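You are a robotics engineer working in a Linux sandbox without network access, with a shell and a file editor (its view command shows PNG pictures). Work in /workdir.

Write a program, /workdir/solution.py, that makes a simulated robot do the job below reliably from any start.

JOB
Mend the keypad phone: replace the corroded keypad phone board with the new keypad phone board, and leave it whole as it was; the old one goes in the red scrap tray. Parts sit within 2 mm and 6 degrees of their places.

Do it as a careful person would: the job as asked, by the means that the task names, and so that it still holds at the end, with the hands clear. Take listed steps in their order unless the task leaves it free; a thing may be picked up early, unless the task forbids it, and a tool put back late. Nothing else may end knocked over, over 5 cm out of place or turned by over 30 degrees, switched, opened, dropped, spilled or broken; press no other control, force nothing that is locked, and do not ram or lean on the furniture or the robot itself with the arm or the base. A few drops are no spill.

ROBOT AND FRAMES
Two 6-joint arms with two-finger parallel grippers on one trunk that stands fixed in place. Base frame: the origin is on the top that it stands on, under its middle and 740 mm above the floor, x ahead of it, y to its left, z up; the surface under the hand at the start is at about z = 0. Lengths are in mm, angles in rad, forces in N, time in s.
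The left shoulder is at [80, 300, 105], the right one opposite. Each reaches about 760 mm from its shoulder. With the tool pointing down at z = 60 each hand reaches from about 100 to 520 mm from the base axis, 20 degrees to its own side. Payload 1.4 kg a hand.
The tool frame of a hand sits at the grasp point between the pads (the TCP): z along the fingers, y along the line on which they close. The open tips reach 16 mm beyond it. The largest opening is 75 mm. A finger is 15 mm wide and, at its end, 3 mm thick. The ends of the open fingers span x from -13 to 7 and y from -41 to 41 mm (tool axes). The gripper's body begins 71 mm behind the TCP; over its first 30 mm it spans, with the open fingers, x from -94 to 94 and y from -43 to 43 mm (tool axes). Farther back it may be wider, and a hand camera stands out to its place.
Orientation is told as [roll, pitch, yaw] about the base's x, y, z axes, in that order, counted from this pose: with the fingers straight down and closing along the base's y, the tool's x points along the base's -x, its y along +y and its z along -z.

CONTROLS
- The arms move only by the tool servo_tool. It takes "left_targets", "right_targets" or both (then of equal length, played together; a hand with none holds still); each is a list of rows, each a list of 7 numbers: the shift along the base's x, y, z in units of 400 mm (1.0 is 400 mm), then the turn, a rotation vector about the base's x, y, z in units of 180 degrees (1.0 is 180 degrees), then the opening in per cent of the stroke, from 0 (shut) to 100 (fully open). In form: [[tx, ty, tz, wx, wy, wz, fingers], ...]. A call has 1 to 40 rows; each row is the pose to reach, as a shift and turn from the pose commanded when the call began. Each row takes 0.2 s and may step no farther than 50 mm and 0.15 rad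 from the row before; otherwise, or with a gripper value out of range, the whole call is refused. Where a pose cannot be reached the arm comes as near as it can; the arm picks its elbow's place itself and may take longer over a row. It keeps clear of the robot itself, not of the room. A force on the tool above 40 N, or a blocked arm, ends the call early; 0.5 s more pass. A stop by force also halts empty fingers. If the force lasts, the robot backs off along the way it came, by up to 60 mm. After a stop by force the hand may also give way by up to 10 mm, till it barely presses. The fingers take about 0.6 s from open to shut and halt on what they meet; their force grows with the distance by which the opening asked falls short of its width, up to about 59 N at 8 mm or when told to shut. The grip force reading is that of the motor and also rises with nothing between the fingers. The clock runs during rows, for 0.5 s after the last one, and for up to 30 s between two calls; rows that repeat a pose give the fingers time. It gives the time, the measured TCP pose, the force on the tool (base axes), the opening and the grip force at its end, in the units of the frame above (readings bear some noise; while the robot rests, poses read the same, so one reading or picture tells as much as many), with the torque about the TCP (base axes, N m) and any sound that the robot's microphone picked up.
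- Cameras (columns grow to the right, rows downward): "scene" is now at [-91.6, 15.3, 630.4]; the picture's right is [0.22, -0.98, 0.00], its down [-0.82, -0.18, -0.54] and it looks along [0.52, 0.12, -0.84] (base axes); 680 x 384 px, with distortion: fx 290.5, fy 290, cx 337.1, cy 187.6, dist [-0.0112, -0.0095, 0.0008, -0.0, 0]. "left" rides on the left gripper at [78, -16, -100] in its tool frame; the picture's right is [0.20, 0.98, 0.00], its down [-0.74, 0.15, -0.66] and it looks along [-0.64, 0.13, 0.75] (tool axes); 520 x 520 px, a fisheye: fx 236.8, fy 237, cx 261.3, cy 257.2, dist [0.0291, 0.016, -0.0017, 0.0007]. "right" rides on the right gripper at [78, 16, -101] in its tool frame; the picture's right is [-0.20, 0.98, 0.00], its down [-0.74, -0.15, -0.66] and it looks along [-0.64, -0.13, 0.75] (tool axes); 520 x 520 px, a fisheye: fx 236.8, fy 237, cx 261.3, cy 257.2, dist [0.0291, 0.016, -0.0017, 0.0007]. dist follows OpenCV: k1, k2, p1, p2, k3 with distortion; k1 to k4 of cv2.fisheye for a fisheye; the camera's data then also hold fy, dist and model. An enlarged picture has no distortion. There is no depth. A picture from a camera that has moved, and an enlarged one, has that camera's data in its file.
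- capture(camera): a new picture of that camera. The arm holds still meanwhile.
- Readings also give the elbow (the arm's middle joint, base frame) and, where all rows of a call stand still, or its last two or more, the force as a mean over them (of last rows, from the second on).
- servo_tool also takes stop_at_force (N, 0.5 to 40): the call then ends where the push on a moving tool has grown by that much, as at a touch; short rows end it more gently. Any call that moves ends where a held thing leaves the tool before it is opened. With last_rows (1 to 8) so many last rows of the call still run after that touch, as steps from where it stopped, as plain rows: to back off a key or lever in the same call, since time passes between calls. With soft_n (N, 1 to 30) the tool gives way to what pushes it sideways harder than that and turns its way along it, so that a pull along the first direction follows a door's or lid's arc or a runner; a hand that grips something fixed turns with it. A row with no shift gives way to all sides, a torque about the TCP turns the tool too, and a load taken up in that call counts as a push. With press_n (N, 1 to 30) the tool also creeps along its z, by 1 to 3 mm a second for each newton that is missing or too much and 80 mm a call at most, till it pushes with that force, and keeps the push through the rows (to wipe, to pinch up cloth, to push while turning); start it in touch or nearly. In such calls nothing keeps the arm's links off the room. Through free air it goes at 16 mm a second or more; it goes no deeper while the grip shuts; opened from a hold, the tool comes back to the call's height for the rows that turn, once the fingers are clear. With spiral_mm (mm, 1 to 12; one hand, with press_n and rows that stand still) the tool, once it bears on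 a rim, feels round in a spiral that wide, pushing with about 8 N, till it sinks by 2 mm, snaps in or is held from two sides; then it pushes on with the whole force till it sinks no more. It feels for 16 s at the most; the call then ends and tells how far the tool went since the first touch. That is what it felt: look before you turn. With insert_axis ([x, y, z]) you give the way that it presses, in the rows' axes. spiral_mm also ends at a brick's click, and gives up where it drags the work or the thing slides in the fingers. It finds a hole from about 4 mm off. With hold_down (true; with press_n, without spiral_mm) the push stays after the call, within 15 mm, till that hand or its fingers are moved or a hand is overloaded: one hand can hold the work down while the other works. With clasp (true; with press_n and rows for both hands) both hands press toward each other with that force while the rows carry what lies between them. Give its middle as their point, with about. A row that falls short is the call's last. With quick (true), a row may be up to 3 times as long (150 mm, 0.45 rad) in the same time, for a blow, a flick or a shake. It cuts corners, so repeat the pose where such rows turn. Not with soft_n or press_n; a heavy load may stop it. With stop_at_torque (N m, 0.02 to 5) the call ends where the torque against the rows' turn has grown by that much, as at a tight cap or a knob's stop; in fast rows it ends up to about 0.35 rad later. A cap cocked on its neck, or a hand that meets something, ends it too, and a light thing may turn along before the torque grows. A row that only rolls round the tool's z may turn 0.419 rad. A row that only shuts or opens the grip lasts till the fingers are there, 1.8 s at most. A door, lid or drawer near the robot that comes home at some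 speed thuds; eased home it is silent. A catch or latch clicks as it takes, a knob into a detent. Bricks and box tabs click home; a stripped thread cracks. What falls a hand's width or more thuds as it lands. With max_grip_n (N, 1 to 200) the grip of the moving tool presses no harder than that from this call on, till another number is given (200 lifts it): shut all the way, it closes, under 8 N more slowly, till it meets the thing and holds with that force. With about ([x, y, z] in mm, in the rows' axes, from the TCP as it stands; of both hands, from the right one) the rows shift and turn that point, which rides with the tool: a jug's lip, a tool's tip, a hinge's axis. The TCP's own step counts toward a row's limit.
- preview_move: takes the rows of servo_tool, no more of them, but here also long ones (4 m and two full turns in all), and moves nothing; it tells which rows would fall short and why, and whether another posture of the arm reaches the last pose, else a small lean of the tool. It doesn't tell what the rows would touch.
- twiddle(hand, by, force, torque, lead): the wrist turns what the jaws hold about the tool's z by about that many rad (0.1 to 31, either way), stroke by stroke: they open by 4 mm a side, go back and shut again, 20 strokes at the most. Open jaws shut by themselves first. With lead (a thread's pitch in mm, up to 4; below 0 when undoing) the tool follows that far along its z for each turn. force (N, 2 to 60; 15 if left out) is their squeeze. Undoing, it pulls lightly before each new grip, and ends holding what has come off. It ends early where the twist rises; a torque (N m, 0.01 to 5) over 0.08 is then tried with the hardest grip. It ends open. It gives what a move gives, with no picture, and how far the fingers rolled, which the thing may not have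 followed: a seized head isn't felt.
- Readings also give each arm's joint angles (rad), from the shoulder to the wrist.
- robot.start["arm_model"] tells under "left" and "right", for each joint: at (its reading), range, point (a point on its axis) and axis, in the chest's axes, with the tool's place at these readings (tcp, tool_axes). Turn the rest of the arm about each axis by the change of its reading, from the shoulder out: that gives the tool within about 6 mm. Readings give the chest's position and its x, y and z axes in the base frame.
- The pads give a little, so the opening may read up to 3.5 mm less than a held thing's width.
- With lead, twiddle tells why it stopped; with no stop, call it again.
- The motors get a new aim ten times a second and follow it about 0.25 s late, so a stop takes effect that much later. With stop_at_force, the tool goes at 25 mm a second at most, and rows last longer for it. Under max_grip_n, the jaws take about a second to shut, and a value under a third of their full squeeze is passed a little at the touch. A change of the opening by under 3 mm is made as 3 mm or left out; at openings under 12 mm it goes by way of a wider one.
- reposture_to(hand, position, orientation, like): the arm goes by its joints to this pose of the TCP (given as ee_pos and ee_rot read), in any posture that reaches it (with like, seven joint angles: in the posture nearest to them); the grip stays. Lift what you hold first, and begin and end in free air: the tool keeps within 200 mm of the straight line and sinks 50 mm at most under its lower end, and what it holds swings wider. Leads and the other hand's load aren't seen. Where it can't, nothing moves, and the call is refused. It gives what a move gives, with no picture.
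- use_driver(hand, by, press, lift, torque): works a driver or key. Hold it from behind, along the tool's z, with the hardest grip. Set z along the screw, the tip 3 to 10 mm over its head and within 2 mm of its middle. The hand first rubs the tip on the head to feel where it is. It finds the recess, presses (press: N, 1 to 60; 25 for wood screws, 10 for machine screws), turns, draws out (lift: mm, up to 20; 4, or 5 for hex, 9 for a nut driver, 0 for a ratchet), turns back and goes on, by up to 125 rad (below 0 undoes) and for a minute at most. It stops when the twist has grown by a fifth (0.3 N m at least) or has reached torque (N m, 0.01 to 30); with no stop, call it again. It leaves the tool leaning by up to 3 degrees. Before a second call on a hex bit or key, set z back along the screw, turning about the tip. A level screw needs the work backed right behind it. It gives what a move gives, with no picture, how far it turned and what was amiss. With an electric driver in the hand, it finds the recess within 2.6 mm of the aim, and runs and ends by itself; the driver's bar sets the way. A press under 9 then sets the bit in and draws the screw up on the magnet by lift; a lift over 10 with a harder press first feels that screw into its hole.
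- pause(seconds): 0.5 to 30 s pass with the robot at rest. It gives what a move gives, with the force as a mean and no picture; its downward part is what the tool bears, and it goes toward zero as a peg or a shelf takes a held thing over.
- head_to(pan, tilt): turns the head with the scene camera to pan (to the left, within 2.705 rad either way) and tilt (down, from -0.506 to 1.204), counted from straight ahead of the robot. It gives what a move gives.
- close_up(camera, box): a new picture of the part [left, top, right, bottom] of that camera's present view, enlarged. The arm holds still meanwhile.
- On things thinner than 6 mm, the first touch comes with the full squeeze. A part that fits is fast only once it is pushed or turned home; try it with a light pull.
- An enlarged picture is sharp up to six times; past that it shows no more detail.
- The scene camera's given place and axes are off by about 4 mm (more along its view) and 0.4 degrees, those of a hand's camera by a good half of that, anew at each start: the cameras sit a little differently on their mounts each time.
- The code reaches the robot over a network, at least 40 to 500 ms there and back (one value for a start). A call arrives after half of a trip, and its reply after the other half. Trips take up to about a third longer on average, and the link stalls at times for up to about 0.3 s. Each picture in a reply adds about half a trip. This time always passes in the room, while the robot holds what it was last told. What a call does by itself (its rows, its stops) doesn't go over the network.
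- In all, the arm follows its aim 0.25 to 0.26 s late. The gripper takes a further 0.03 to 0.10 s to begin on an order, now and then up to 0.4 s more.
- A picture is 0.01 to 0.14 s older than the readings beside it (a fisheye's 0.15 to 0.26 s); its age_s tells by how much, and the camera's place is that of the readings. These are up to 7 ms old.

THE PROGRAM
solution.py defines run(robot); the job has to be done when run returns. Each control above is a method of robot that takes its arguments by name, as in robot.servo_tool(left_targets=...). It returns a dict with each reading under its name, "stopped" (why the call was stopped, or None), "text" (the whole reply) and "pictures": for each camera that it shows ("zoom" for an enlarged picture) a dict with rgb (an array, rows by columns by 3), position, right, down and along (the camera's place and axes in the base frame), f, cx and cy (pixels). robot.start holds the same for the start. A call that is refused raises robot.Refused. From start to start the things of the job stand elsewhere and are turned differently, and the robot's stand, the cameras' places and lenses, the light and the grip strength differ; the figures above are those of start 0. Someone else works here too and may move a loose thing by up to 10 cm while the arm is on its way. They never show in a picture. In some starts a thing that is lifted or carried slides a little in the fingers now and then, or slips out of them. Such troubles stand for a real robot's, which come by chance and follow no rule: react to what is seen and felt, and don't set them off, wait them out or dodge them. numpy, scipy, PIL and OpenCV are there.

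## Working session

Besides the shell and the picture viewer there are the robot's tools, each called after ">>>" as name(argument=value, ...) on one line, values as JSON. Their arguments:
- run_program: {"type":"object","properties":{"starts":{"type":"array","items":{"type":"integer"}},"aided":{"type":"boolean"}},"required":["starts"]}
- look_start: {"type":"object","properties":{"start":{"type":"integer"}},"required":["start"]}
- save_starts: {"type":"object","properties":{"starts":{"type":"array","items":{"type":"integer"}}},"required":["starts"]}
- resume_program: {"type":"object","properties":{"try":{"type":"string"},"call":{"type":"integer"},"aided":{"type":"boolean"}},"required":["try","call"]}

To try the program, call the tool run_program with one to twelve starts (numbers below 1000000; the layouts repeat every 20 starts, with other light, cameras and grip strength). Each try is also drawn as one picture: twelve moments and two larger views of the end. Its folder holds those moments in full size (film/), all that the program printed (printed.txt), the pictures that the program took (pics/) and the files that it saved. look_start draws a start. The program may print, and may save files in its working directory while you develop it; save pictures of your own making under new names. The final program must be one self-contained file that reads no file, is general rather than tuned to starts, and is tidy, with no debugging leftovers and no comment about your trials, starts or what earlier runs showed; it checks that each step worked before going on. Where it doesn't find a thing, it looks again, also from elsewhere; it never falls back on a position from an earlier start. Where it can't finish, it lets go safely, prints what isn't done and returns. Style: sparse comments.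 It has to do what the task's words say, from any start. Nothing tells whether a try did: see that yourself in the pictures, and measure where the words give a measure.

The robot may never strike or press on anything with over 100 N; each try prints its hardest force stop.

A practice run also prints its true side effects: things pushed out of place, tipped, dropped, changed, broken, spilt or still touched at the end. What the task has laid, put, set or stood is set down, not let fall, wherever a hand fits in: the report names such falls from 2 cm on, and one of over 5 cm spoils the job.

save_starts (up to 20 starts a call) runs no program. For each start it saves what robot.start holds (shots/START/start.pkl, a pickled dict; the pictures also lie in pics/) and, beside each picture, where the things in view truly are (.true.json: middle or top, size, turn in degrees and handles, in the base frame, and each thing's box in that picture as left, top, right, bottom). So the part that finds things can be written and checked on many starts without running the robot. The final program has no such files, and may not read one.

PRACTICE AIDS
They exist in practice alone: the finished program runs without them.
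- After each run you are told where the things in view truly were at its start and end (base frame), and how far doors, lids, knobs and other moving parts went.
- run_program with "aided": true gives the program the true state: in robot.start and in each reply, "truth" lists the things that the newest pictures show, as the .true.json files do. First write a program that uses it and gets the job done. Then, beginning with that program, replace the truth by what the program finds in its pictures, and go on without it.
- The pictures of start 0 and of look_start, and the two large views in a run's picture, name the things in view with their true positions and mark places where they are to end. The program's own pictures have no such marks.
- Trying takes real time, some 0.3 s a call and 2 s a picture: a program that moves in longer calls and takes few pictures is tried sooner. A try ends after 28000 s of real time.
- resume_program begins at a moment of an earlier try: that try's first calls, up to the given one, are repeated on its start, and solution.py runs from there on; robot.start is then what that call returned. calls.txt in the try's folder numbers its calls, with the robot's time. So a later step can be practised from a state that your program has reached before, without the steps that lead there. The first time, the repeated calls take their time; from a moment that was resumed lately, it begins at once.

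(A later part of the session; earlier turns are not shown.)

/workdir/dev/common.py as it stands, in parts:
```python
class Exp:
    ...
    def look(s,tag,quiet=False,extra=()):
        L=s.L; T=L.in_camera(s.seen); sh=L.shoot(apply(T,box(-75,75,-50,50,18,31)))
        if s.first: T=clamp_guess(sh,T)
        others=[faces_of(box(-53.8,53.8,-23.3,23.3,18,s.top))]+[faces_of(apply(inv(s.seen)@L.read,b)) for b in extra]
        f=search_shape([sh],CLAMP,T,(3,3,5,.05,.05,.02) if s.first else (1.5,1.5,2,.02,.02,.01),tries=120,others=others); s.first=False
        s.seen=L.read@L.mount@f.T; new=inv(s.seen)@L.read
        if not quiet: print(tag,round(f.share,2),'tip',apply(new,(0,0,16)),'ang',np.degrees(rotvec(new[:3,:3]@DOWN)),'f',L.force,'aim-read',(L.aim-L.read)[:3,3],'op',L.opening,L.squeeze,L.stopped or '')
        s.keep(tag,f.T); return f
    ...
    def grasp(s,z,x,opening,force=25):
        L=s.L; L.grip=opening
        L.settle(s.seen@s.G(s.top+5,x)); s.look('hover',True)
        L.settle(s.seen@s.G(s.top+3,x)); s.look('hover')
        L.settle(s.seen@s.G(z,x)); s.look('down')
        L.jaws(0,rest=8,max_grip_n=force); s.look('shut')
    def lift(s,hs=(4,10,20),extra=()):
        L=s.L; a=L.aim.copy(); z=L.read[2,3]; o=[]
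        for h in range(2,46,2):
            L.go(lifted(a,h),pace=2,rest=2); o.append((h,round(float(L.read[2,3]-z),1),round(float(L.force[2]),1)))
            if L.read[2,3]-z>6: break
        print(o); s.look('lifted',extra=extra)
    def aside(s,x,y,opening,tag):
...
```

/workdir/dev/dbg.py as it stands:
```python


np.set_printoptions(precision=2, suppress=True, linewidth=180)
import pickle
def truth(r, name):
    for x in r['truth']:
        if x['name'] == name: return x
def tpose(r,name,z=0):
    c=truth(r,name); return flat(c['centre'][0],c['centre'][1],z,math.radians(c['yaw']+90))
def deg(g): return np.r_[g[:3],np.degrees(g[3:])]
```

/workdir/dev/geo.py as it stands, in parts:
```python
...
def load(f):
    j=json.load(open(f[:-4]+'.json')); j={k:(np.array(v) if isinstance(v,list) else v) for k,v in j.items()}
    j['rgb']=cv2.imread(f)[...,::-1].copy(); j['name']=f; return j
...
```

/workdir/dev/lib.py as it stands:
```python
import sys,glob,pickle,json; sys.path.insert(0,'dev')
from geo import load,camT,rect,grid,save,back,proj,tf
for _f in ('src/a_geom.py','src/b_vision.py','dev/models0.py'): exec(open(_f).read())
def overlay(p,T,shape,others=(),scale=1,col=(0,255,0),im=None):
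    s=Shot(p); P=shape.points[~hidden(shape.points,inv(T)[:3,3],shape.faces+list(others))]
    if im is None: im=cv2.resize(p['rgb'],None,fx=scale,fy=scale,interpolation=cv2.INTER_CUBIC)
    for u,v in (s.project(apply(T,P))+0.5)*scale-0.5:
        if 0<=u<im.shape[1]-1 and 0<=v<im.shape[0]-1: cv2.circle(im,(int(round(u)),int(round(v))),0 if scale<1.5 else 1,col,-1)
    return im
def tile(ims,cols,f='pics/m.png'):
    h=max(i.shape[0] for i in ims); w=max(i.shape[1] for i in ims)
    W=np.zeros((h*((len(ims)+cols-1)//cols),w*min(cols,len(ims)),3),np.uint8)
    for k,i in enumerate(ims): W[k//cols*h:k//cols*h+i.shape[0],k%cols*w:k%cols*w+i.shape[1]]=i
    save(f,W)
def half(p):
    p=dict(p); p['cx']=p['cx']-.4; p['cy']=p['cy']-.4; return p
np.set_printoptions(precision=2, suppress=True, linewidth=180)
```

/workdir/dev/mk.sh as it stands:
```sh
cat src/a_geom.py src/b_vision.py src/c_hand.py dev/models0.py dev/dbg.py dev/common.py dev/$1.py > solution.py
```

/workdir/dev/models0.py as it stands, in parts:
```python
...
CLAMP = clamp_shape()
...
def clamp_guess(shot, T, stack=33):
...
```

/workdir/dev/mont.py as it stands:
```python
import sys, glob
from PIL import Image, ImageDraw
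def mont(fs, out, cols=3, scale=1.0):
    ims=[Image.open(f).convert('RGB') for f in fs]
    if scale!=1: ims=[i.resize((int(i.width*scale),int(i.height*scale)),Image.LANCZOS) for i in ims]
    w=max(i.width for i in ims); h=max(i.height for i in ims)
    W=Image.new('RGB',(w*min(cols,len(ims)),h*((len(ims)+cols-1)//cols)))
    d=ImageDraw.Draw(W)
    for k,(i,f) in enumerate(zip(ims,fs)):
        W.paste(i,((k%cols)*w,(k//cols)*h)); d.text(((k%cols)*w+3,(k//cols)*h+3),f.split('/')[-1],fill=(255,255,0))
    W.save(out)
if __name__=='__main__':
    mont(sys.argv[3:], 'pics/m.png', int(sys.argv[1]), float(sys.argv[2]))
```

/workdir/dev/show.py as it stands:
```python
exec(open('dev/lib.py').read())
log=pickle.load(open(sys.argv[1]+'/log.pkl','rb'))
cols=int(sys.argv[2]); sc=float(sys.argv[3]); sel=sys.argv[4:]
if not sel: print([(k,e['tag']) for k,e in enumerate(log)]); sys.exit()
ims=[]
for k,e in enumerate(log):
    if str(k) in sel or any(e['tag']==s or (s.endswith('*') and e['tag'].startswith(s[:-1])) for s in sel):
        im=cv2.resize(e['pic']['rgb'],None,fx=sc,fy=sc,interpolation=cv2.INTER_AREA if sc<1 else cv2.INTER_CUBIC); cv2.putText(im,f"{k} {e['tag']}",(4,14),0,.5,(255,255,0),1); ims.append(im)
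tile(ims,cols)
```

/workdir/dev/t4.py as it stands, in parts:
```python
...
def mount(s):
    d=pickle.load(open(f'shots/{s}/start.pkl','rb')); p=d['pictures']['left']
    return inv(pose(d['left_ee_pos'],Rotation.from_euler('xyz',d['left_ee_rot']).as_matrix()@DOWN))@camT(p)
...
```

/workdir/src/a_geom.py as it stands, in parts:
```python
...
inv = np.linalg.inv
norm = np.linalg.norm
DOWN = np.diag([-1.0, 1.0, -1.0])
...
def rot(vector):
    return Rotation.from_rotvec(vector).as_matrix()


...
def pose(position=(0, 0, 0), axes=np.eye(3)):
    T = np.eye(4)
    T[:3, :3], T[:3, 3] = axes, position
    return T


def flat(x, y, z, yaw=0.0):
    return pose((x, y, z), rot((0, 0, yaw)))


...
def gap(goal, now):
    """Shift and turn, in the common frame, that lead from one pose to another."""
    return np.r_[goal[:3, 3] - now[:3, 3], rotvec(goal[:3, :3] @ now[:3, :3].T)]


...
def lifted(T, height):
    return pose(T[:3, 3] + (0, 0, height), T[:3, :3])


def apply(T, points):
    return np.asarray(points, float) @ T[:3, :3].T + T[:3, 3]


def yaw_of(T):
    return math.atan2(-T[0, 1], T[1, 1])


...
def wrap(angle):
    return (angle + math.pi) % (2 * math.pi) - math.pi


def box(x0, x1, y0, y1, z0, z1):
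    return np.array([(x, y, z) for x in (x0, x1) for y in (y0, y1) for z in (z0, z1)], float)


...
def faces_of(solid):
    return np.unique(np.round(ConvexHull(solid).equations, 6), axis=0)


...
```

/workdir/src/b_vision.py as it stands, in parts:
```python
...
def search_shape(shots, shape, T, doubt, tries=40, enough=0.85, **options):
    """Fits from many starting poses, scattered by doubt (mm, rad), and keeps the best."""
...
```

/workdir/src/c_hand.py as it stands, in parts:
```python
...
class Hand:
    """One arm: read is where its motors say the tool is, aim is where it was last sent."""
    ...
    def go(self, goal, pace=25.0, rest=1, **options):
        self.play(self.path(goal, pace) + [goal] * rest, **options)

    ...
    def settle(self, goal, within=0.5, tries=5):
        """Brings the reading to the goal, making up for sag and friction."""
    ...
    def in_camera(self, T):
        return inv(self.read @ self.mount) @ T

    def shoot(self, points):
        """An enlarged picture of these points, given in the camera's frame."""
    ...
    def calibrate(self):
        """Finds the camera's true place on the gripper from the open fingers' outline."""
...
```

>>> run_program(starts=[0], aided=true)

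```text
start 0: the program ran to its end; ended at 270 s after 156 calls; force stops 0; side effects: none; picture: runs/010_start0/film.png
truly, at the start (base frame, mm): phone clamp middle [302.0, 92.0, 18.0], turned -109.0 degrees; new keypad phone board middle [332.0, 281.0, 15.0], turned -89.0 degrees; blue front shell middle [302.0, 92.0, 22.0], turned -109.0 degrees; black middle frame middle [302.0, 92.0, 26.0], turned -109.0 degrees; blue battery cover middle [302.0, 92.0, 31.0], turned -109.0 degrees; red scrap tray inside top [338.0, -159.0, 8.0], turned -89.0 degrees; red scrap tray middle [338.0, -159.0, 14.0], turned -89.0 degrees; water damage lesson board middle [354.0, 111.0, 7.0], turned -89.0 degrees; leaflet middle [640.0, 186.0, 133.0], turned -89.0 degrees
truly, at the end (base frame, mm): phone clamp middle [328.0, 382.0, 18.0], turned -89.0 degrees; new keypad phone board middle [332.0, 281.0, 15.0], turned -89.0 degrees; keypad phone battery middle [326.0, 212.0, 6.0], turned -90.0 degrees; blue front shell middle [328.0, 382.0, 22.0], turned -89.0 degrees; black middle frame middle [328.0, 382.0, 26.0], turned -89.0 degrees; blue battery cover middle [320.0, -42.0, 6.0], turned -90.0 degrees; red scrap tray inside top [338.0, -159.0, 8.0], turned -89.0 degrees; water damage lesson board middle [354.0, 111.0, 7.0], turned -89.0 degrees; red scrap tray middle [338.0, -159.0, 14.0], turned -89.0 degrees; leaflet middle [640.0, 186.0, 133.0], turned -89.0 degrees
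.1] aim-read [ 0.19  0.57 -0.27] op 54.0 0.0 
down 0.99 tip [-18.16  -0.67  28.61] ang [-0.05 -0.09 -0.05] f [ 2.9 -2.7  0.2] aim-read [ 0.17 -0.09 -0.17] op 54.0 0.1 
shut 0.99 tip [-18.2   -0.17  28.62] ang [ 0.08 -0.1  -0.1 ] f [-1.01  1.11  0.03] aim-read [ 0.67 -0.19 -0.07] op 46.4 22.7 
[(2, 0.1, -1.7), (4, 0.3, -1.9), (6, 0.5, -4.1), (8, 0.6, -5.9), (10, 0.8, -7.6), (12, 9.6, -1.7)]
lifted 1.0 tip [-18.31  -0.22  37.96] ang [ 0.16  0.09 -0.12] f [-0.76  0.59 -1.71] aim-read [ 0.87 -0.29  2.33] op 46.4 22.7 
set [ 1.33 -0.23  2.45] [ 0.9 -1.2  1.7] stopped in row 9 (left hand): the force on the tool changed by as much as was asked; the commanded pose now lies on the row's line, as far along as the tool got
hover 0.99 tip [-18.68   0.27  33.82] ang [-0.05 -0.08  0.06] f [ 1.8 -0.5 -0.8] aim-read [ 1.72 -0.26  1.2 ] op 39.9 0.1 
down 0.99 tip [-19.63  -1.27  28.22] ang [-0.09  0.22 -0.01] f [-0.5 -0.1 -0.4] aim-read [ 1.57 -0.1  -0.32] op 39.9 0.1 
shut 0.99 tip [-19.62  -0.4   28.22] ang [ 0.11  0.22 -0.08] f [-0.83  0.3   0.04] aim-read [ 1.07 -0.8  -0.12] op 33.1 21.0 
[(2, 0.1, -1.6), (4, 0.2, -3.2), (6, 0.3, -5.4), (8, 0.7, -5.9), (10, 0.8, -7.8), (12, 1.3, -6.1), (14, 1.5, -6.5), (16, 11.7, -1.4)]
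lifted 1.0 tip [-19.89  -0.31  39.58] ang [ 0.22  0.5  -0.09] f [ 0.05  0.01 -1.37] aim-read [ 2.07 -0.6   4.18] op 33.1 20.9 
set [-1.36  1.07  9.76] [ 0.2 -0.5 -0.2] stopped in row 7 (left hand): the force on the tool changed by as much as was asked; the commanded pose now lies on the row's line, as far along as the tool got
hover 0.99 tip [ 0.11  0.21 32.11] ang [0.19 0.15 0.08] f [-1.   0.9  0.2] aim-read [-0.95  0.6  -0.1 ] op 54.7 0.1 
down 1.0 tip [-0.54 -0.2  24.01] ang [-0.06  0.06 -0.24] f [-0.5  0.2  0.7] aim-read [-0.68  0.74 -0.16] op 54.7 0.1 
shut 1.0 tip [-0.54 -0.16 24.06] ang [-0.03  0.05 -0.15] f [-0.54  0.34 -0.12] aim-read [-0.58  0.84 -0.16] op 46.7 22.2 
[(2, 0.1, -1.4), (4, 0.3, -2.6), (6, 0.6, -5.3), (8, 0.7, -5.4), (10, 0.8, -7.3), (12, 0.9, -8.6), (14, 1.1, -10.4), (16, 1.0, -11.3), (18, 1.3, -12.1), (20, 2.1, -13.4), (22, 1.8, -11.8), (24, 2.0, -12.6), (26, 2.9, -13.7), (28, 4.4, -14.6), (30, 6.7, -14.1)]
lifted 1.0 tip [-0.38 -0.11 24.28] ang [ 0.14  0.28 -0.37] f [ -2.9    1.75 -14.08] aim-read [-2.98  0.34 23.14] op 46.7 21.5 
set [ 5.64 -1.97 21.94] [0.5 0.3 0.3] stopped in row 2 (left hand): the force on the tool changed by as much as was asked; the commanded pose now lies on the row's line, as far along as the tool got
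```

```bash
cd /workdir && python3 dev/show.py runs/010_start0 4 1; python3 dev/show.py runs/010_start0 4 0.9 'battery*' 'nobat0*' 'nobat1*' 'frame*' | tail -1; grep -n -i "click\|sound" runs/010_start0/*.txt | head; sed -n 1,200p runs/010_start0/calls.txt | awk '{printf "%s:%s ",$1,substr($4,1,2)}'
```

```text
[(0, 'first'), (1, 'hover'), (2, 'hover'), (3, 'down'), (4, 'shut'), (5, 'lifted'), (6, 'cover_held'), (7, 'cover_set'), (8, 'cover_lying'), (9, 'back'), (10, 'hover'), (11, 'hover'), (12, 'down'), (13, 'shut'), (14, 'lifted'), (15, 'battery_held'), (16, 'battery_set'), (17, 'battery_lying'), (18, 'nobat0'), (19, 'nobat0_d'), (20, 'nobat0_d'), (21, 'nobat1'), (22, 'nobat1_d'), (23, 'nobat1_d'), (24, 'nobat2'), (25, 'nobat2_d'), (26, 'nobat2_d'), (27, 'nobat3'), (28, 'nobat3_d'), (29, 'nobat3_d'), (30, 'back'), (31, 'hover'), (32, 'hover'), (33, 'down'), (34, 'shut'), (35, 'lifted'), (36, 'frame_held'), (37, 'frame_set'), (38, 'frame_lying'), (39, 'board0'), (40, 'board0_d'), (41, 'board0_d'), (42, 'board1'), (43, 'board1_d'), (44, 'board1_d'), (45, 'board2'), (46, 'board2_d'), (47, 'board2_d'), (48, 'board3'), (49, 'board3_d'), (50, 'board3_d'), (51, 'back')]
1:cl 2:se 3:cl 4:se 5:se 6:se 7:se 8:se 9:cl 10:se 11:se 12:se 13:se 14:se 15:cl 16:se 17:se 18:se 19:cl 20:se 21:cl 22:se 23:se 24:se 25:se 26:se 27:se 28:cl 29:se 30:se 31:cl 32:se 33:se 34:cl 35:se 36:se 37:se 38:cl 39:se 40:cl 41:se 42:se 43:se 44:cl 45:se 46:se 47:se 48:cl 49:se 50:se 51:cl 52:se 53:cl 54:se 55:se 56:se 57:se 58:se 59:se 60:se 61:se 62:cl 63:se 64:se 65:cl 66:se 67:se 68:cl 69:se 70:se 71:se 72:cl 73:se 74:se 75:se 76:cl 77:cl 78:cl 79:se 80:cl 81:cl 82:cl 83:se 84:cl 85:cl 86:cl 87:se 88:cl 89:cl 90:cl 91:se 92:cl 93:se 94:se 95:se 96:se 97:se 98:cl 99:se 100:se 101:cl 102:se 103:se 104:se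 105:se 106:se 107:cl 108:se 109:cl 110:se 111:se 112:se 113:se 114:se 115:se 116:se 117:se 118:se 119:se 120:se 121:se 122:se 123:se 124:se 125:cl 126:se 127:se 128:cl 129:se 130:se 131:cl 132:se 133:se 134:se 135:cl 136:se 137:se 138:se 139:se 140:cl 141:cl 142:cl 143:se 144:cl 145:cl 146:cl 147:se 148:cl 149:cl 150:cl 151:se 152:cl 153:cl 154:cl 155:se 156:cl 
```

View /workdir/pics/m.png

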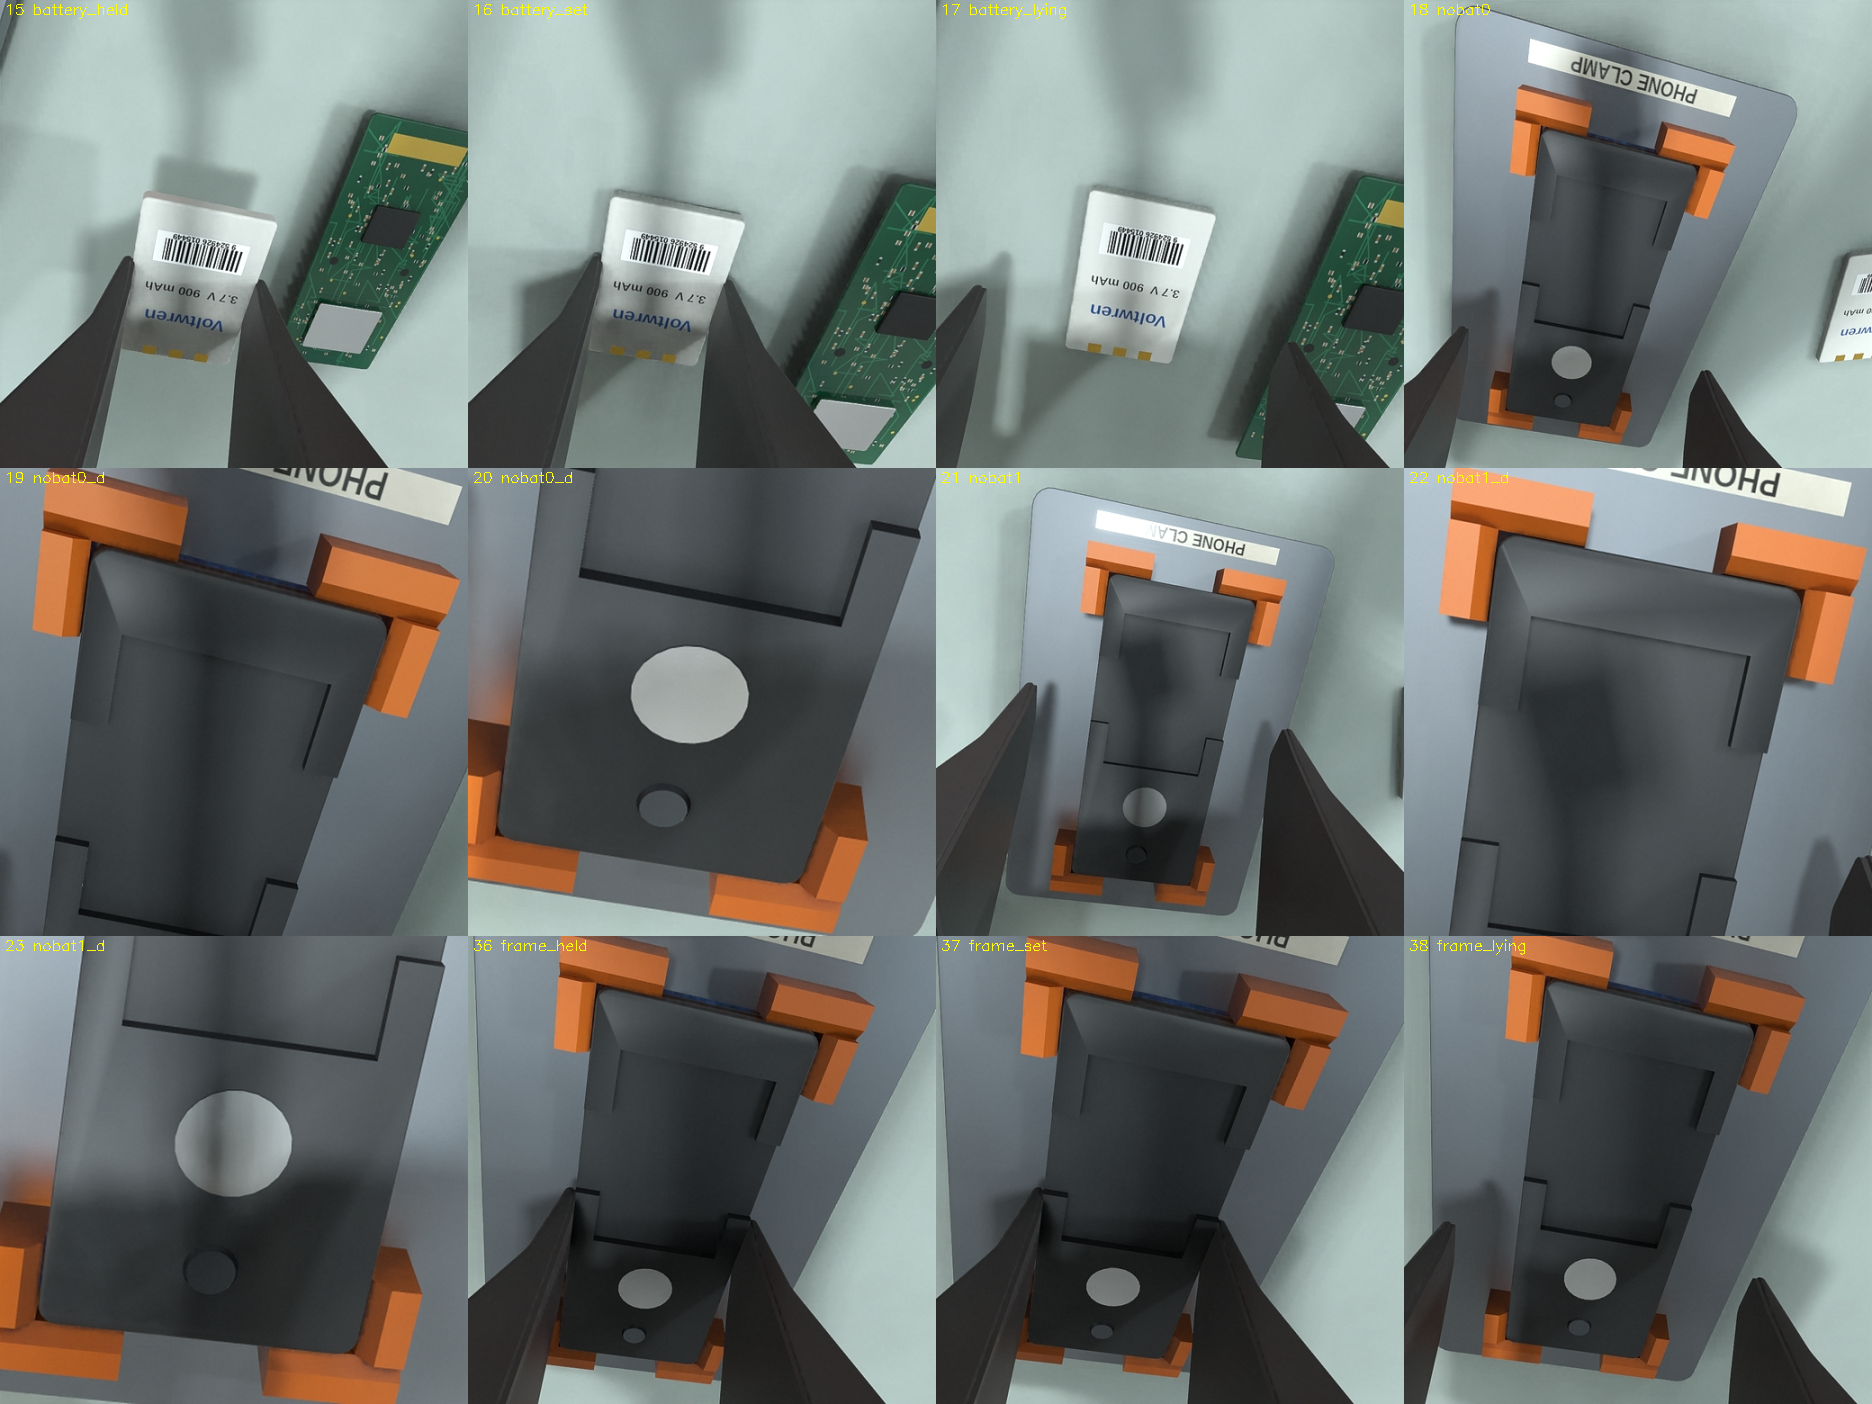

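```bash
cd /workdir && cat > dev/kin.py <<'E'
exec(open('dev/lib.py').read())
START=pickle.load(open('shots/0/start.pkl','rb'))
def fk(side,q):
    m=START['arm_model'][side]; T=np.eye(4)
    for axis,point,at,now in zip(m['axis'],m['point'],m['at'],q):
        if norm(axis)>0:
            R=rot(np.array(axis)/norm(axis)*(now-at)); T=T@pose(point-R@point,R)
    return pose((0,0,105))@T@pose(m['tcp'],np.array(m['tool_axes']).T)
def ik(side,G,q0=None):
    m=START['arm_model'][side]; q0=np.array(m['at'] if q0 is None else q0); r=np.array(m['range']); act=[0,1,3,4,5,6]
    def f(x):
        q=q0.copy(); q[act]=x; return gap(G,fk(side,q))*(1,1,1,200,200,200)
    s=least_squares(f,q0[act].clip(r[act,0]+1e-3,r[act,1]-1e-3),bounds=(r[act,0],r[act,1])); q=q0.copy(); q[act]=s.x
    return q,norm(s.fun),np.minimum(s.x-r[act,0],r[act,1]-s.x).min()
LAY=[]
for s in range(20):
    t={x['name']:x for x in json.load(open(f'shots/{s}/pics/000_scene.true.json'))['things']}
    LAY.append(t)
if __name__=='__main__':
    for k,v in START['arm_model']['right'].items(): print(k,v)
    print(fk('right',START['right_joint angles']))
    for s,t in enumerate(LAY):
        g=lambda n:(t[n]['centre'][:2],t[n]['yaw']+90) if n in t else None
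        print(s,g('phone clamp'),g('new keypad phone board'),g('red scrap tray'),g('water damage lesson board'),g('leaflet'))
E
python3 dev/kin.py; python3 dev/mont.py 2 1.4 start0/pics/000_scene.png runs/010_start0/film/*05*.* 2>/dev/null; ls runs/010_start0/film
```

```text
at [0.0075, 0.46373, 0.0, 1.2898, 1.42209, 1.56364, 0.00384]
range [[-2.58309, 3.01942], [-1.53589, 2.05949], [0.0, 0.0], [0.03491, 3.05433], [-1.53589, 1.53589], [0.03491, 3.10669], [-2.05949, 2.05949]]
point [[60.0, -300.0, -40.9], [80.0, -299.8, 0.0], [80.0, -299.8, 0.0], [198.1, -298.9, 236.2], [449.9, -297.1, 250.6], [486.9, -296.8, 175.3], [446.2, -296.9, 141.4]]
axis [[0.0, 0.0, 1.0], [-0.0075, 1.0, 0.0], [0.0, 0.0, 0.0], [-0.0075, 1.0, 0.0], [-0.0075, 1.0, 0.0], [-0.9994, -0.0075, 0.0339], [-0.034, 0.007, -0.9994]]
slides [False, False, False, False, False, False, False]
tcp [397.8, -296.1, 12.0]
tool_axes [[-0.9994, -0.0036, 0.034], [-0.0033, 1.0, 0.0071], [-0.034, 0.007, -0.9994]]
[[  -1.     -0.     -0.03  397.78]
 [  -0.      1.      0.01 -296.37]
 [   0.03    0.01   -1.    116.87]
 [   0.      0.      0.      1.  ]]
0 ([302.0, 92.0], -19.0) ([332.0, 281.0], 1.0) ([338.0, -159.0], 1.0) ([354.0, 111.0], 1.0) ([640.0, 186.0], 1.0)
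1 ([315.0, 36.0], 23.0) ([345.0, 270.0], 0.0) ([345.0, -170.0], 0.0) ([365.0, 100.0], 0.0) ([636.0, 91.0], 0.0)
2 ([387.0, 91.0], -25.0) ([328.0, 335.0], 1.0) ([337.0, -105.0], 1.0) ([351.0, 166.0], 1.0) ([635.0, 150.0], 0.0)
3 ([409.0, 55.0], 20.0) ([318.0, 261.0], 2.0) ([336.0, -179.0], 2.0) ([345.0, 92.0], 2.0) ([635.0, 100.0], 0.0)
4 ([331.0, 88.0], 35.0) ([340.0, 300.0], 0.0) ([343.0, -140.0], 0.0) ([361.0, 130.0], 0.0) ([642.0, 174.0], 0.0)
5 ([365.0, 175.0], 11.0) ([281.0, 371.0], 0.0) ([279.0, -69.0], 0.0) ([300.0, 201.0], 0.0) ([583.0, 259.0], 1.0)
6 ([393.0, 69.0], -19.0) ([339.0, 322.0], -1.0) ([330.0, -118.0], -1.0) ([355.0, 152.0], -1.0) ([638.0, 77.0], -1.0)
7 ([367.0, 154.0], -42.0) ([329.0, 299.0], 1.0) ([337.0, -141.0], 1.0) ([352.0, 130.0], 1.0) ([635.0, 150.0], 0.0)
8 ([323.0, 82.0], -18.0) ([339.0, 322.0], -1.0) ([335.0, -118.0], -1.0) ([357.0, 151.0], -1.0) ([635.0, 150.0], 0.0)
9 ([336.0, 150.0], 20.0) ([322.0, 271.0], 2.0) ([334.0, -169.0], 2.0) ([347.0, 101.0], 2.0) ([642.0, 136.0], -1.0)
10 ([352.0, 86.0], 11.0) ([325.0, 341.0], 1.0) ([333.0, -98.0], 1.0) ([348.0, 172.0], 1.0) ([635.0, 200.0], 0.0)
11 ([346.0, 30.0], 7.0) ([338.0, 276.0], 0.0) ([334.0, -164.0], 0.0) ([356.0, 105.0], 0.0) ([639.0, 98.0], -1.0)
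12 ([402.0, 68.0], -38.0) ([328.0, 307.0], -1.0) ([323.0, -133.0], -1.0) ([346.0, 137.0], -1.0) ([635.0, 144.0], -1.0)
13 ([320.0, 111.0], -19.0) ([345.0, 320.0], 0.0) ([345.0, -120.0], 0.0) ([365.0, 150.0], 0.0) ([635.0, 150.0], 0.0)
14 ([395.0, 73.0], -10.0) ([331.0, 315.0], 1.0) ([335.0, -125.0], 1.0) ([352.0, 145.0], 1.0) ([635.0, 150.0], 0.0)
15 ([363.0, 74.0], 53.0) ([334.0, 214.0], -1.0) ([326.0, -226.0], -1.0) ([351.0, 44.0], -1.0) ([635.0, 50.0], 0.0)
16 ([322.0, 44.0], -39.0) ([281.0, 295.0], 1.0) ([286.0, -145.0], 1.0) ([303.0, 126.0], 1.0) ([593.0, 117.0], 0.0)
17 ([300.0, 185.0], -5.0) ([288.0, 310.0], 0.0) ([289.0, -130.0], 0.0) ([309.0, 140.0], 0.0) ([585.0, 150.0], 0.0)
18 ([313.0, 98.0], -37.0) ([273.0, 286.0], 0.0) ([275.0, -154.0], 0.0) ([294.0, 116.0], 0.0) ([587.0, 85.0], -2.0)
19 ([330.0, 59.0], -34.0) ([345.0, 320.0], 0.0) ([345.0, -120.0], 0.0) ([365.0, 150.0], 0.0) ([639.0, 102.0], -1.0)
00_0s.png
01_22s.png
02_45s.png
03_58s.png
04_75s.png
05_98s.png
06_119s.png
07_140s.png
08_175s.png
09_198s.png
10_234s.png
11_270s.png
```

View /workdir/runs/010_start0/film.png

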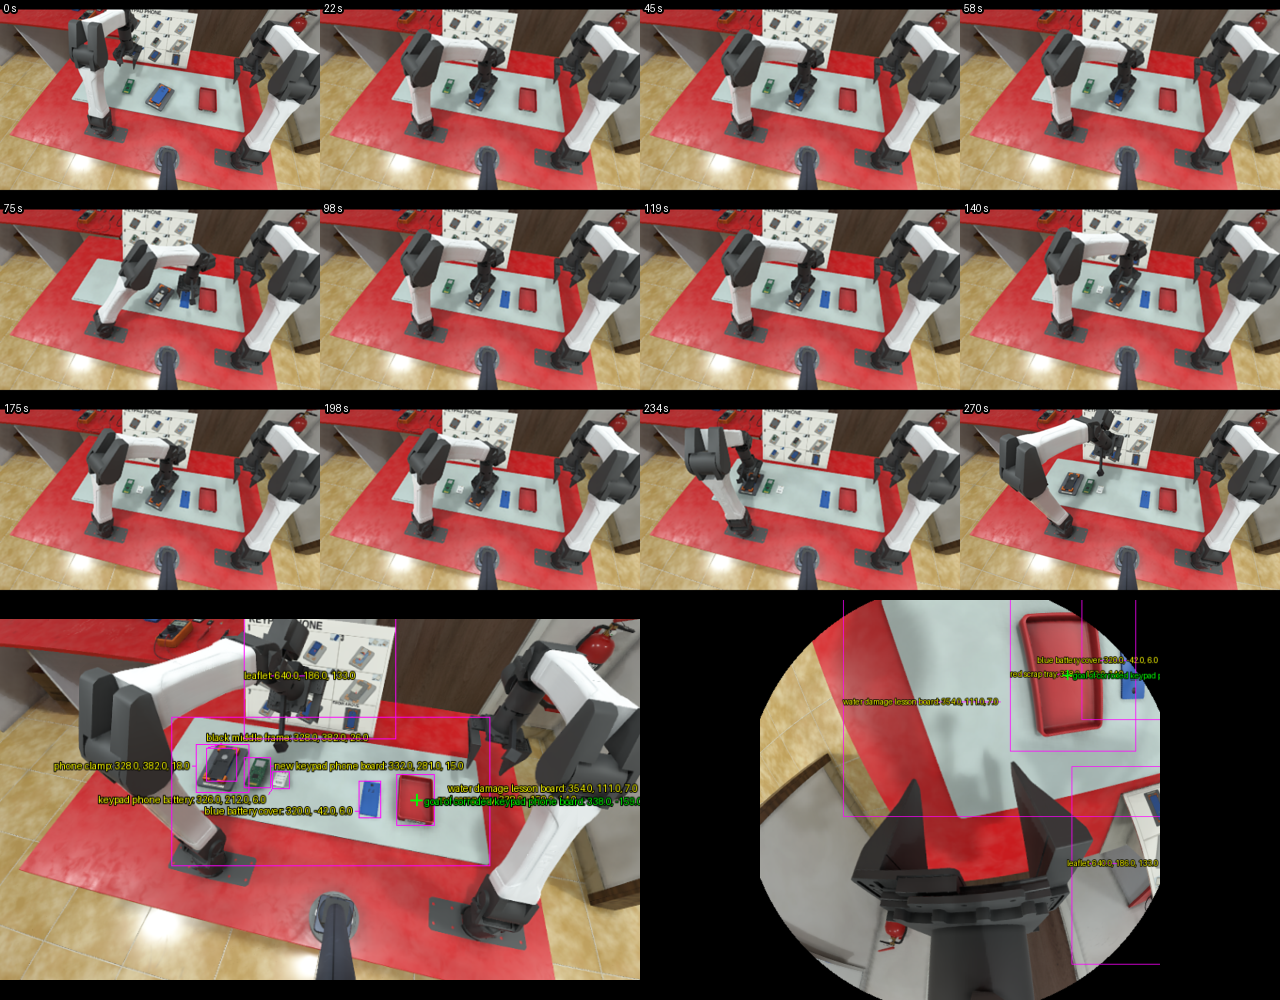

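```bash
cd /workdir && cat > dev/t10.py <<'E'
exec(open('dev/kin.py').read().split("if __name__")[0])
for s,t in enumerate(LAY):
    c=t['phone clamp']; C=flat(*c['centre'][:2],0,math.radians(c['yaw']+90)); out=[]
    for th,mix in ((45,0),(45,.5),(55,.5),(55,0)):
        p=apply(C,(0,-38,18)); az=math.atan2(p[1]+300,p[0]-60)-math.pi/2
        yaw=yaw_of(C)+mix*wrap(az-yaw_of(C))
        R=rot((0,0,yaw))@rot((math.radians(th),0,0))@DOWN
        G=pose(p-R[:,2]*16,R); q,e,mg=ik('right',G); out.append(f'{e:4.1f}/{mg:.2f} {q[[0,1,3,4,5,6]]}' if mix==.5 and th==45 else f'{e:4.1f}/{mg:.2f}')
    q,e,mg=ik('left',C@pose((0,0,40),DOWN)); q2,e2,mg2=ik('left',C@pose((0,0,100),DOWN))
    print(s,c['yaw']+90,*out,'| left',f'{e:4.1f}/{mg:.2f}',f'{e2:4.1f}/{mg2:.2f}')
E
python3 dev/t10.py
```

```text
0 -19.0  0.0/0.76  0.0/0.70 [ 0.8   0.17  2.35 -0.14  1.35  1.34]  0.0/0.54  0.0/0.60 | left  0.0/0.49  0.0/0.26
1 23.0  0.0/0.72  0.0/0.89 [0.52 0.28 2.16 0.13 0.99 0.86]  0.0/0.76  0.0/0.58 | left  0.0/0.45  0.0/0.22
2 -25.0  0.0/0.85  0.0/0.71 [ 0.68  0.33  2.14 -0.09  1.35  1.35]  0.0/0.68  0.0/0.81 | left  0.0/0.34  0.0/0.10
3 20.0  0.0/0.43  0.0/0.97 [0.46 0.54 1.78 0.25 1.   0.88]  0.0/0.84  0.0/0.49 | left  0.0/0.27  0.0/0.02
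4 35.0  0.0/0.32  0.0/0.93 [0.6  0.5  1.84 0.27 0.97 0.81]  0.0/0.79  0.0/0.31 | left  0.0/0.49  0.0/0.26
5 11.0  0.0/0.87  0.0/0.95 [0.75 0.63 1.66 0.17 1.15 1.11]  0.0/0.89  0.0/0.72 | left  0.0/0.48  0.0/0.25
6 -19.0  0.0/1.02  0.0/0.79 [ 0.6   0.32  2.15 -0.07  1.28  1.27]  0.0/0.74  0.0/0.89 | left  0.0/0.29  0.0/0.04
7 -42.0  0.0/0.43  0.0/0.50 [ 0.9   0.41  2.04 -0.08  1.56  1.56]  0.0/0.50  0.0/0.44 | left  0.0/0.45  0.0/0.22
8 -18.0  0.0/0.81  0.0/0.73 [ 0.74  0.19  2.32 -0.13  1.32  1.31]  0.0/0.57  0.0/0.66 | left  0.0/0.45  0.0/0.22
9 20.0  0.0/0.78  0.0/1.04 [0.73 0.55 1.77 0.17 1.09 1.02]  0.0/0.95  0.0/0.64 | left  0.0/0.51  0.0/0.28
10 11.0  0.0/0.82  0.0/1.03 [0.6  0.4  2.01 0.08 1.09 1.03]  0.0/0.89  0.0/0.65 | left  0.0/0.43  0.0/0.20
11 7.0  0.0/0.80  0.0/0.84 [0.49 0.25 2.21 0.04 1.07 0.99]  0.0/0.69  0.0/0.63 | left  0.0/0.36  0.0/0.13
12 -38.0  0.0/0.67  0.0/0.63 [ 0.67  0.28  2.21 -0.13  1.44  1.43]  0.0/0.61  0.0/0.65 | left  0.0/0.26  0.3/0.00
13 -19.0  0.0/0.83  0.0/0.71 [ 0.81  0.26  2.24 -0.12  1.36  1.35]  0.0/0.65  0.0/0.71 | left  0.0/0.48  0.0/0.25
14 -10.0  0.0/0.96  0.0/0.87 [ 0.58  0.37  2.07 -0.01  1.21  1.19]  0.0/0.82  0.0/0.83 | left  0.0/0.30  0.0/0.05
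15 53.0 38.9/0.00  0.0/0.84 [0.53 0.68 1.52 0.54 0.88 0.59]  0.0/0.68 47.5/0.00 | left  0.0/0.45  0.0/0.23
16 -39.0  0.0/0.54  0.0/0.54 [ 0.77  0.04  2.51 -0.19  1.47  1.47]  0.0/0.38  0.0/0.37 | left  0.0/0.39  0.0/0.16
17 -5.0  0.0/0.96  0.0/0.76 [ 0.91  0.45  1.96 -0.01  1.31  1.3 ]  0.0/0.72  0.0/0.90 | left  0.0/0.54  0.0/0.31
18 -37.0  0.0/0.50  0.0/0.55 [ 0.89  0.17  2.36 -0.17  1.51  1.51]  0.0/0.52  0.0/0.50 | left  0.0/0.47  0.0/0.25
19 -34.0  0.0/0.63  0.0/0.62 [ 0.76  0.1   2.43 -0.17  1.43  1.43]  0.0/0.45  0.0/0.46 | left  0.0/0.40  0.0/0.18
```

```bash
cd /workdir && cat >> dev/common.py <<'E'
    def hold(s,press=22):
        R=s.R=Hand(s.robot,'right'); f=R.calibrate(); print('calR',round(f.share,2),R.mount[:3,3])
        C=tpose(s.robot.start,'phone clamp')
        def P(C,z):
            p=apply(C,(0,-39,z)); az=math.atan2(p[1]+300,p[0]-60)-math.pi/2
            A=C[:3,:3]@rot((0,0,.5*wrap(az-yaw_of(C))))@rot((math.radians(45),0,0))@DOWN
            return pose(p-A[:,2]*16,A)
        R.go(lifted(R.aim,20)); R.go(P(C,90))
        for k,z in enumerate((45,26,None)):
            T=R.in_camera(C); sh=R.shoot(apply(T,box(-75,75,-50,50,18,31)))
            if k==0: T=clamp_guess(sh,T)
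            f=search_shape([sh],CLAMP,T,(3,3,5,.05,.05,.02),tries=120,others=[faces_of(box(-53.8,53.8,-23.3,23.3,18,s.top))])
            C=R.read@R.mount@f.T; print('R',round(f.share,2),apply(inv(C)@R.read,(0,0,16)),R.stopped)
            s.log.append(dict(tag='R',pic=R.picture,T=f.T))
            if z: R.grip=0 if k else 75; R.settle(P(C,z),within=1.5)
        a=R.aim.copy(); f0=R.force; o=[]
        for d in range(10,70,6):
            R.go(lifted(a,-d),pace=3,rest=2); o.append((d,R.force.round(1).tolist(),(R.read-a)[:3,3].round(1).tolist()))
            if R.force[2]-f0[2]>press: break
        print(o[-2:]); s.Ra=a
    def unhold(s):
        R=s.R; R.go(lifted(s.Ra,10),pace=6); R.go(lifted(s.Ra,80)); R.go(pose((300,-400,150),DOWN))
E
python3 - <<'E'
s=open('/workdir/dev/common.py').read()
s=s.replace("for h in range(2,46,2):","for h in range(4,56,3):").replace("print(o); s.look('lifted'","print(o[-5:]); s.look('lifted'")
s=s.replace("s.look('hover')","s.look('hover',True)").replace("s.look('down')","s.look('down',True)")
open('/workdir/dev/common.py','w').write(s)
E
cat > dev/e8.py <<'E'
def run(robot):
    E=Exp(robot); L=E.L
    E.hold()
    L.go(E.seen@E.G(70)); E.look('first',True)
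    E.grasp(24,0,54,45)
    E.lift(extra=[box(-54,54,-24,24,5,18)])
    L.go(lifted(L.aim,10)); E.look('up')
    robot.capture(camera='scene')
E
sh dev/mk.sh e8
```

```text
(no output)
```

>>> run_program(starts=[0,3], aided=true)

```text
start 0: the program ran to its end; ended at 96 s after 48 calls; force stops 0; side effects: keypad base is still touched; keypad front is still touched; keypad frame is still touched; keypad back is still touched; picture: runs/011_start0/film.png
truly, at the start (base frame, mm): phone clamp middle [302.0, 92.0, 18.0], turned -109.0 degrees; new keypad phone board middle [332.0, 281.0, 15.0], turned -89.0 degrees; blue front shell middle [302.0, 92.0, 22.0], turned -109.0 degrees; black middle frame middle [302.0, 92.0, 26.0], turned -109.0 degrees; blue battery cover middle [302.0, 92.0, 31.0], turned -109.0 degrees; red scrap tray inside top [338.0, -159.0, 8.0], turned -89.0 degrees; red scrap tray middle [338.0, -159.0, 14.0], turned -89.0 degrees; water damage lesson board middle [354.0, 111.0, 7.0], turned -89.0 degrees; leaflet middle [640.0, 186.0, 133.0], turned -89.0 degrees
truly, at the end (base frame, mm): phone clamp middle [304.0, 96.0, 17.0], turned -109.0 degrees; new keypad phone board middle [333.0, 284.0, 15.0], turned -89.0 degrees; blue front shell middle [304.0, 96.0, 22.0], turned -109.0 degrees; black middle frame middle [307.0, 92.0, 42.0], turned -109.0 degrees; blue battery cover middle [307.0, 92.0, 47.0], turned -109.0 degrees; corroded keypad phone board middle [304.0, 96.0, 24.0], turned -109.0 degrees; red scrap tray inside top [339.0, -156.0, 8.0], turned -89.0 degrees; water damage lesson board middle [355.0, 114.0, 6.0], turned -89.0 degrees; red scrap tray middle [339.0, -156.0, 14.0], turned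 -89.0 degrees; leaflet middle [640.0, 186.0, 133.0], turned -89.0 degrees
cal 0.98 [ 76.39 -16.48 -99.42]
calR 0.99 [  77.26   14.19 -101.85]
R 0.91 [  9.24 -49.14  77.02] None
R 0.92 [  0.71 -37.35  43.45] None
R 0.95 [  0.67 -37.69  25.39] None
[(58, [-6.9, -19.3, 20.2], [5.6, 10.0, -11.4]), (64, [-8.7, -24.4, 23.0], [4.1, 10.5, -13.6])]
shut 0.98 tip [-0.73 -0.13 24.75] ang [0.05 0.21 0.08] f [0.14 1.19 5.12] aim-read [ 2.39 -3.17 -8.88] op 46.7 39.7 
[(7, 0.3, 0.1), (10, 0.5, -2.5), (13, 0.9, -3.5), (16, 1.1, -6.3), (19, 7.6, -0.7)]
lifted 0.96 tip [-0.24 -0.61 31.68] ang [0.45 0.7  0.04] f [-0.17  1.1  -0.66] aim-read [ 1.99 -3.07  2.52] op 46.7 40.1 
up 0.81 tip [ 2.96 -2.34 40.58] ang [0.29 0.17 0.03] f [-0.4  1.8 -1.1] aim-read [ 0.19 -0.87  3.62] op 46.7 40.8

start 3: the program ran to its end; ended at 86 s after 43 calls; force stops 0; side effects: keypad base is still touched; keypad front is still touched; keypad frame is still touched; keypad back is still touched; picture: runs/011_start3/film.png
truly, at the start (base frame, mm): phone clamp middle [409.0, 55.0, 18.0], turned -70.0 degrees; new keypad phone board middle [318.0, 261.0, 15.0], turned -88.0 degrees; blue front shell middle [409.0, 55.0, 22.0], turned -70.0 degrees; black middle frame middle [409.0, 55.0, 26.0], turned -70.0 degrees; blue battery cover middle [409.0, 55.0, 31.0], turned -70.0 degrees; red scrap tray inside top [336.0, -179.0, 8.0], turned -88.0 degrees; red scrap tray middle [336.0, -179.0, 14.0], turned -88.0 degrees; water damage lesson board middle [345.0, 92.0, 7.0], turned -88.0 degrees; leaflet middle [635.0, 100.0, 133.0], turned -90.0 degrees
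truly, at the end (base frame, mm): phone clamp middle [409.0, 55.0, 17.0], turned -70.0 degrees; new keypad phone board middle [319.0, 261.0, 15.0], turned -88.0 degrees; blue front shell middle [409.0, 55.0, 22.0], turned -70.0 degrees; black middle frame middle [409.0, 55.0, 46.0], turned -70.0 degrees; blue battery cover middle [409.0, 55.0, 52.0], turned -70.0 degrees; corroded keypad phone board middle [409.0, 55.0, 24.0], turned -70.0 degrees; red scrap tray inside top [336.0, -179.0, 8.0], turned -88.0 degrees; water damage lesson board middle [345.0, 92.0, 7.0], turned -88.0 degrees; leaflet middle [635.0, 100.0, 133.0], turned -90.0 degrees; red scrap tray middle [336.0, -179.0, 14.0], turned -88.0 degrees
cal 0.99 [ 73.31 -15.19 -96.87]
calR 0.98 [  79.67   16.39 -100.1 ]
R 0.96 [ -0.46 -43.94  86.31] None
R 0.97 [  1.13 -38.18  44.6 ] None
R 0.97 [ -0.71 -37.75  25.65] None
[(58, [-2.4, -3.3, 10.3], [12.1, 15.7, -11.2]), (64, [-2.9, -3.8, 11.3], [12.1, 15.7, -11.6])]
shut 0.9 tip [-0.34 -0.06 23.56] ang [0.14 0.05 0.08] f [-2.71  1.77 -0.2 ] aim-read [ 0.04 -0.14  0.84] op 46.6 49.2 
[(4, 0.2, -2.6), (7, 0.4, -3.6), (10, 0.8, -4.4), (13, 1.1, -4.0), (16, 10.4, -1.0)]
lifted 0.86 tip [ 0.07 -0.6  33.38] ang [0.23 0.26 0.02] f [ 1.44 -0.83 -1.  ] aim-read [-0.56 -0.04  6.44] op 46.6 49.7 
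up 0.7 tip [-0.44  0.01 43.82] ang [0.44 0.47 0.01] f [ 0.4 -0.3 -0.2] aim-read [-0.06 -0.84  6.04] op 46.6 50.6
```

```bash
cd /workdir && python3 - <<'E'
s=open('/workdir/dev/common.py').read()
s=s.replace("            if L.read[2,3]-z>6: break","            if L.read[2,3]-z>3.5: break")
open('/workdir/dev/common.py','w').write(s)
E
cat > dev/e8.py <<'E'
def run(robot):
    E=Exp(robot); L=E.L
    L.go(E.seen@E.G(70)); E.look('first',True)
    E.grasp(24,0,54,45)
    E.lift(extra=[box(-54,54,-24,24,5,18)])
E
sh dev/mk.sh e8
```

```text
(no output)
```

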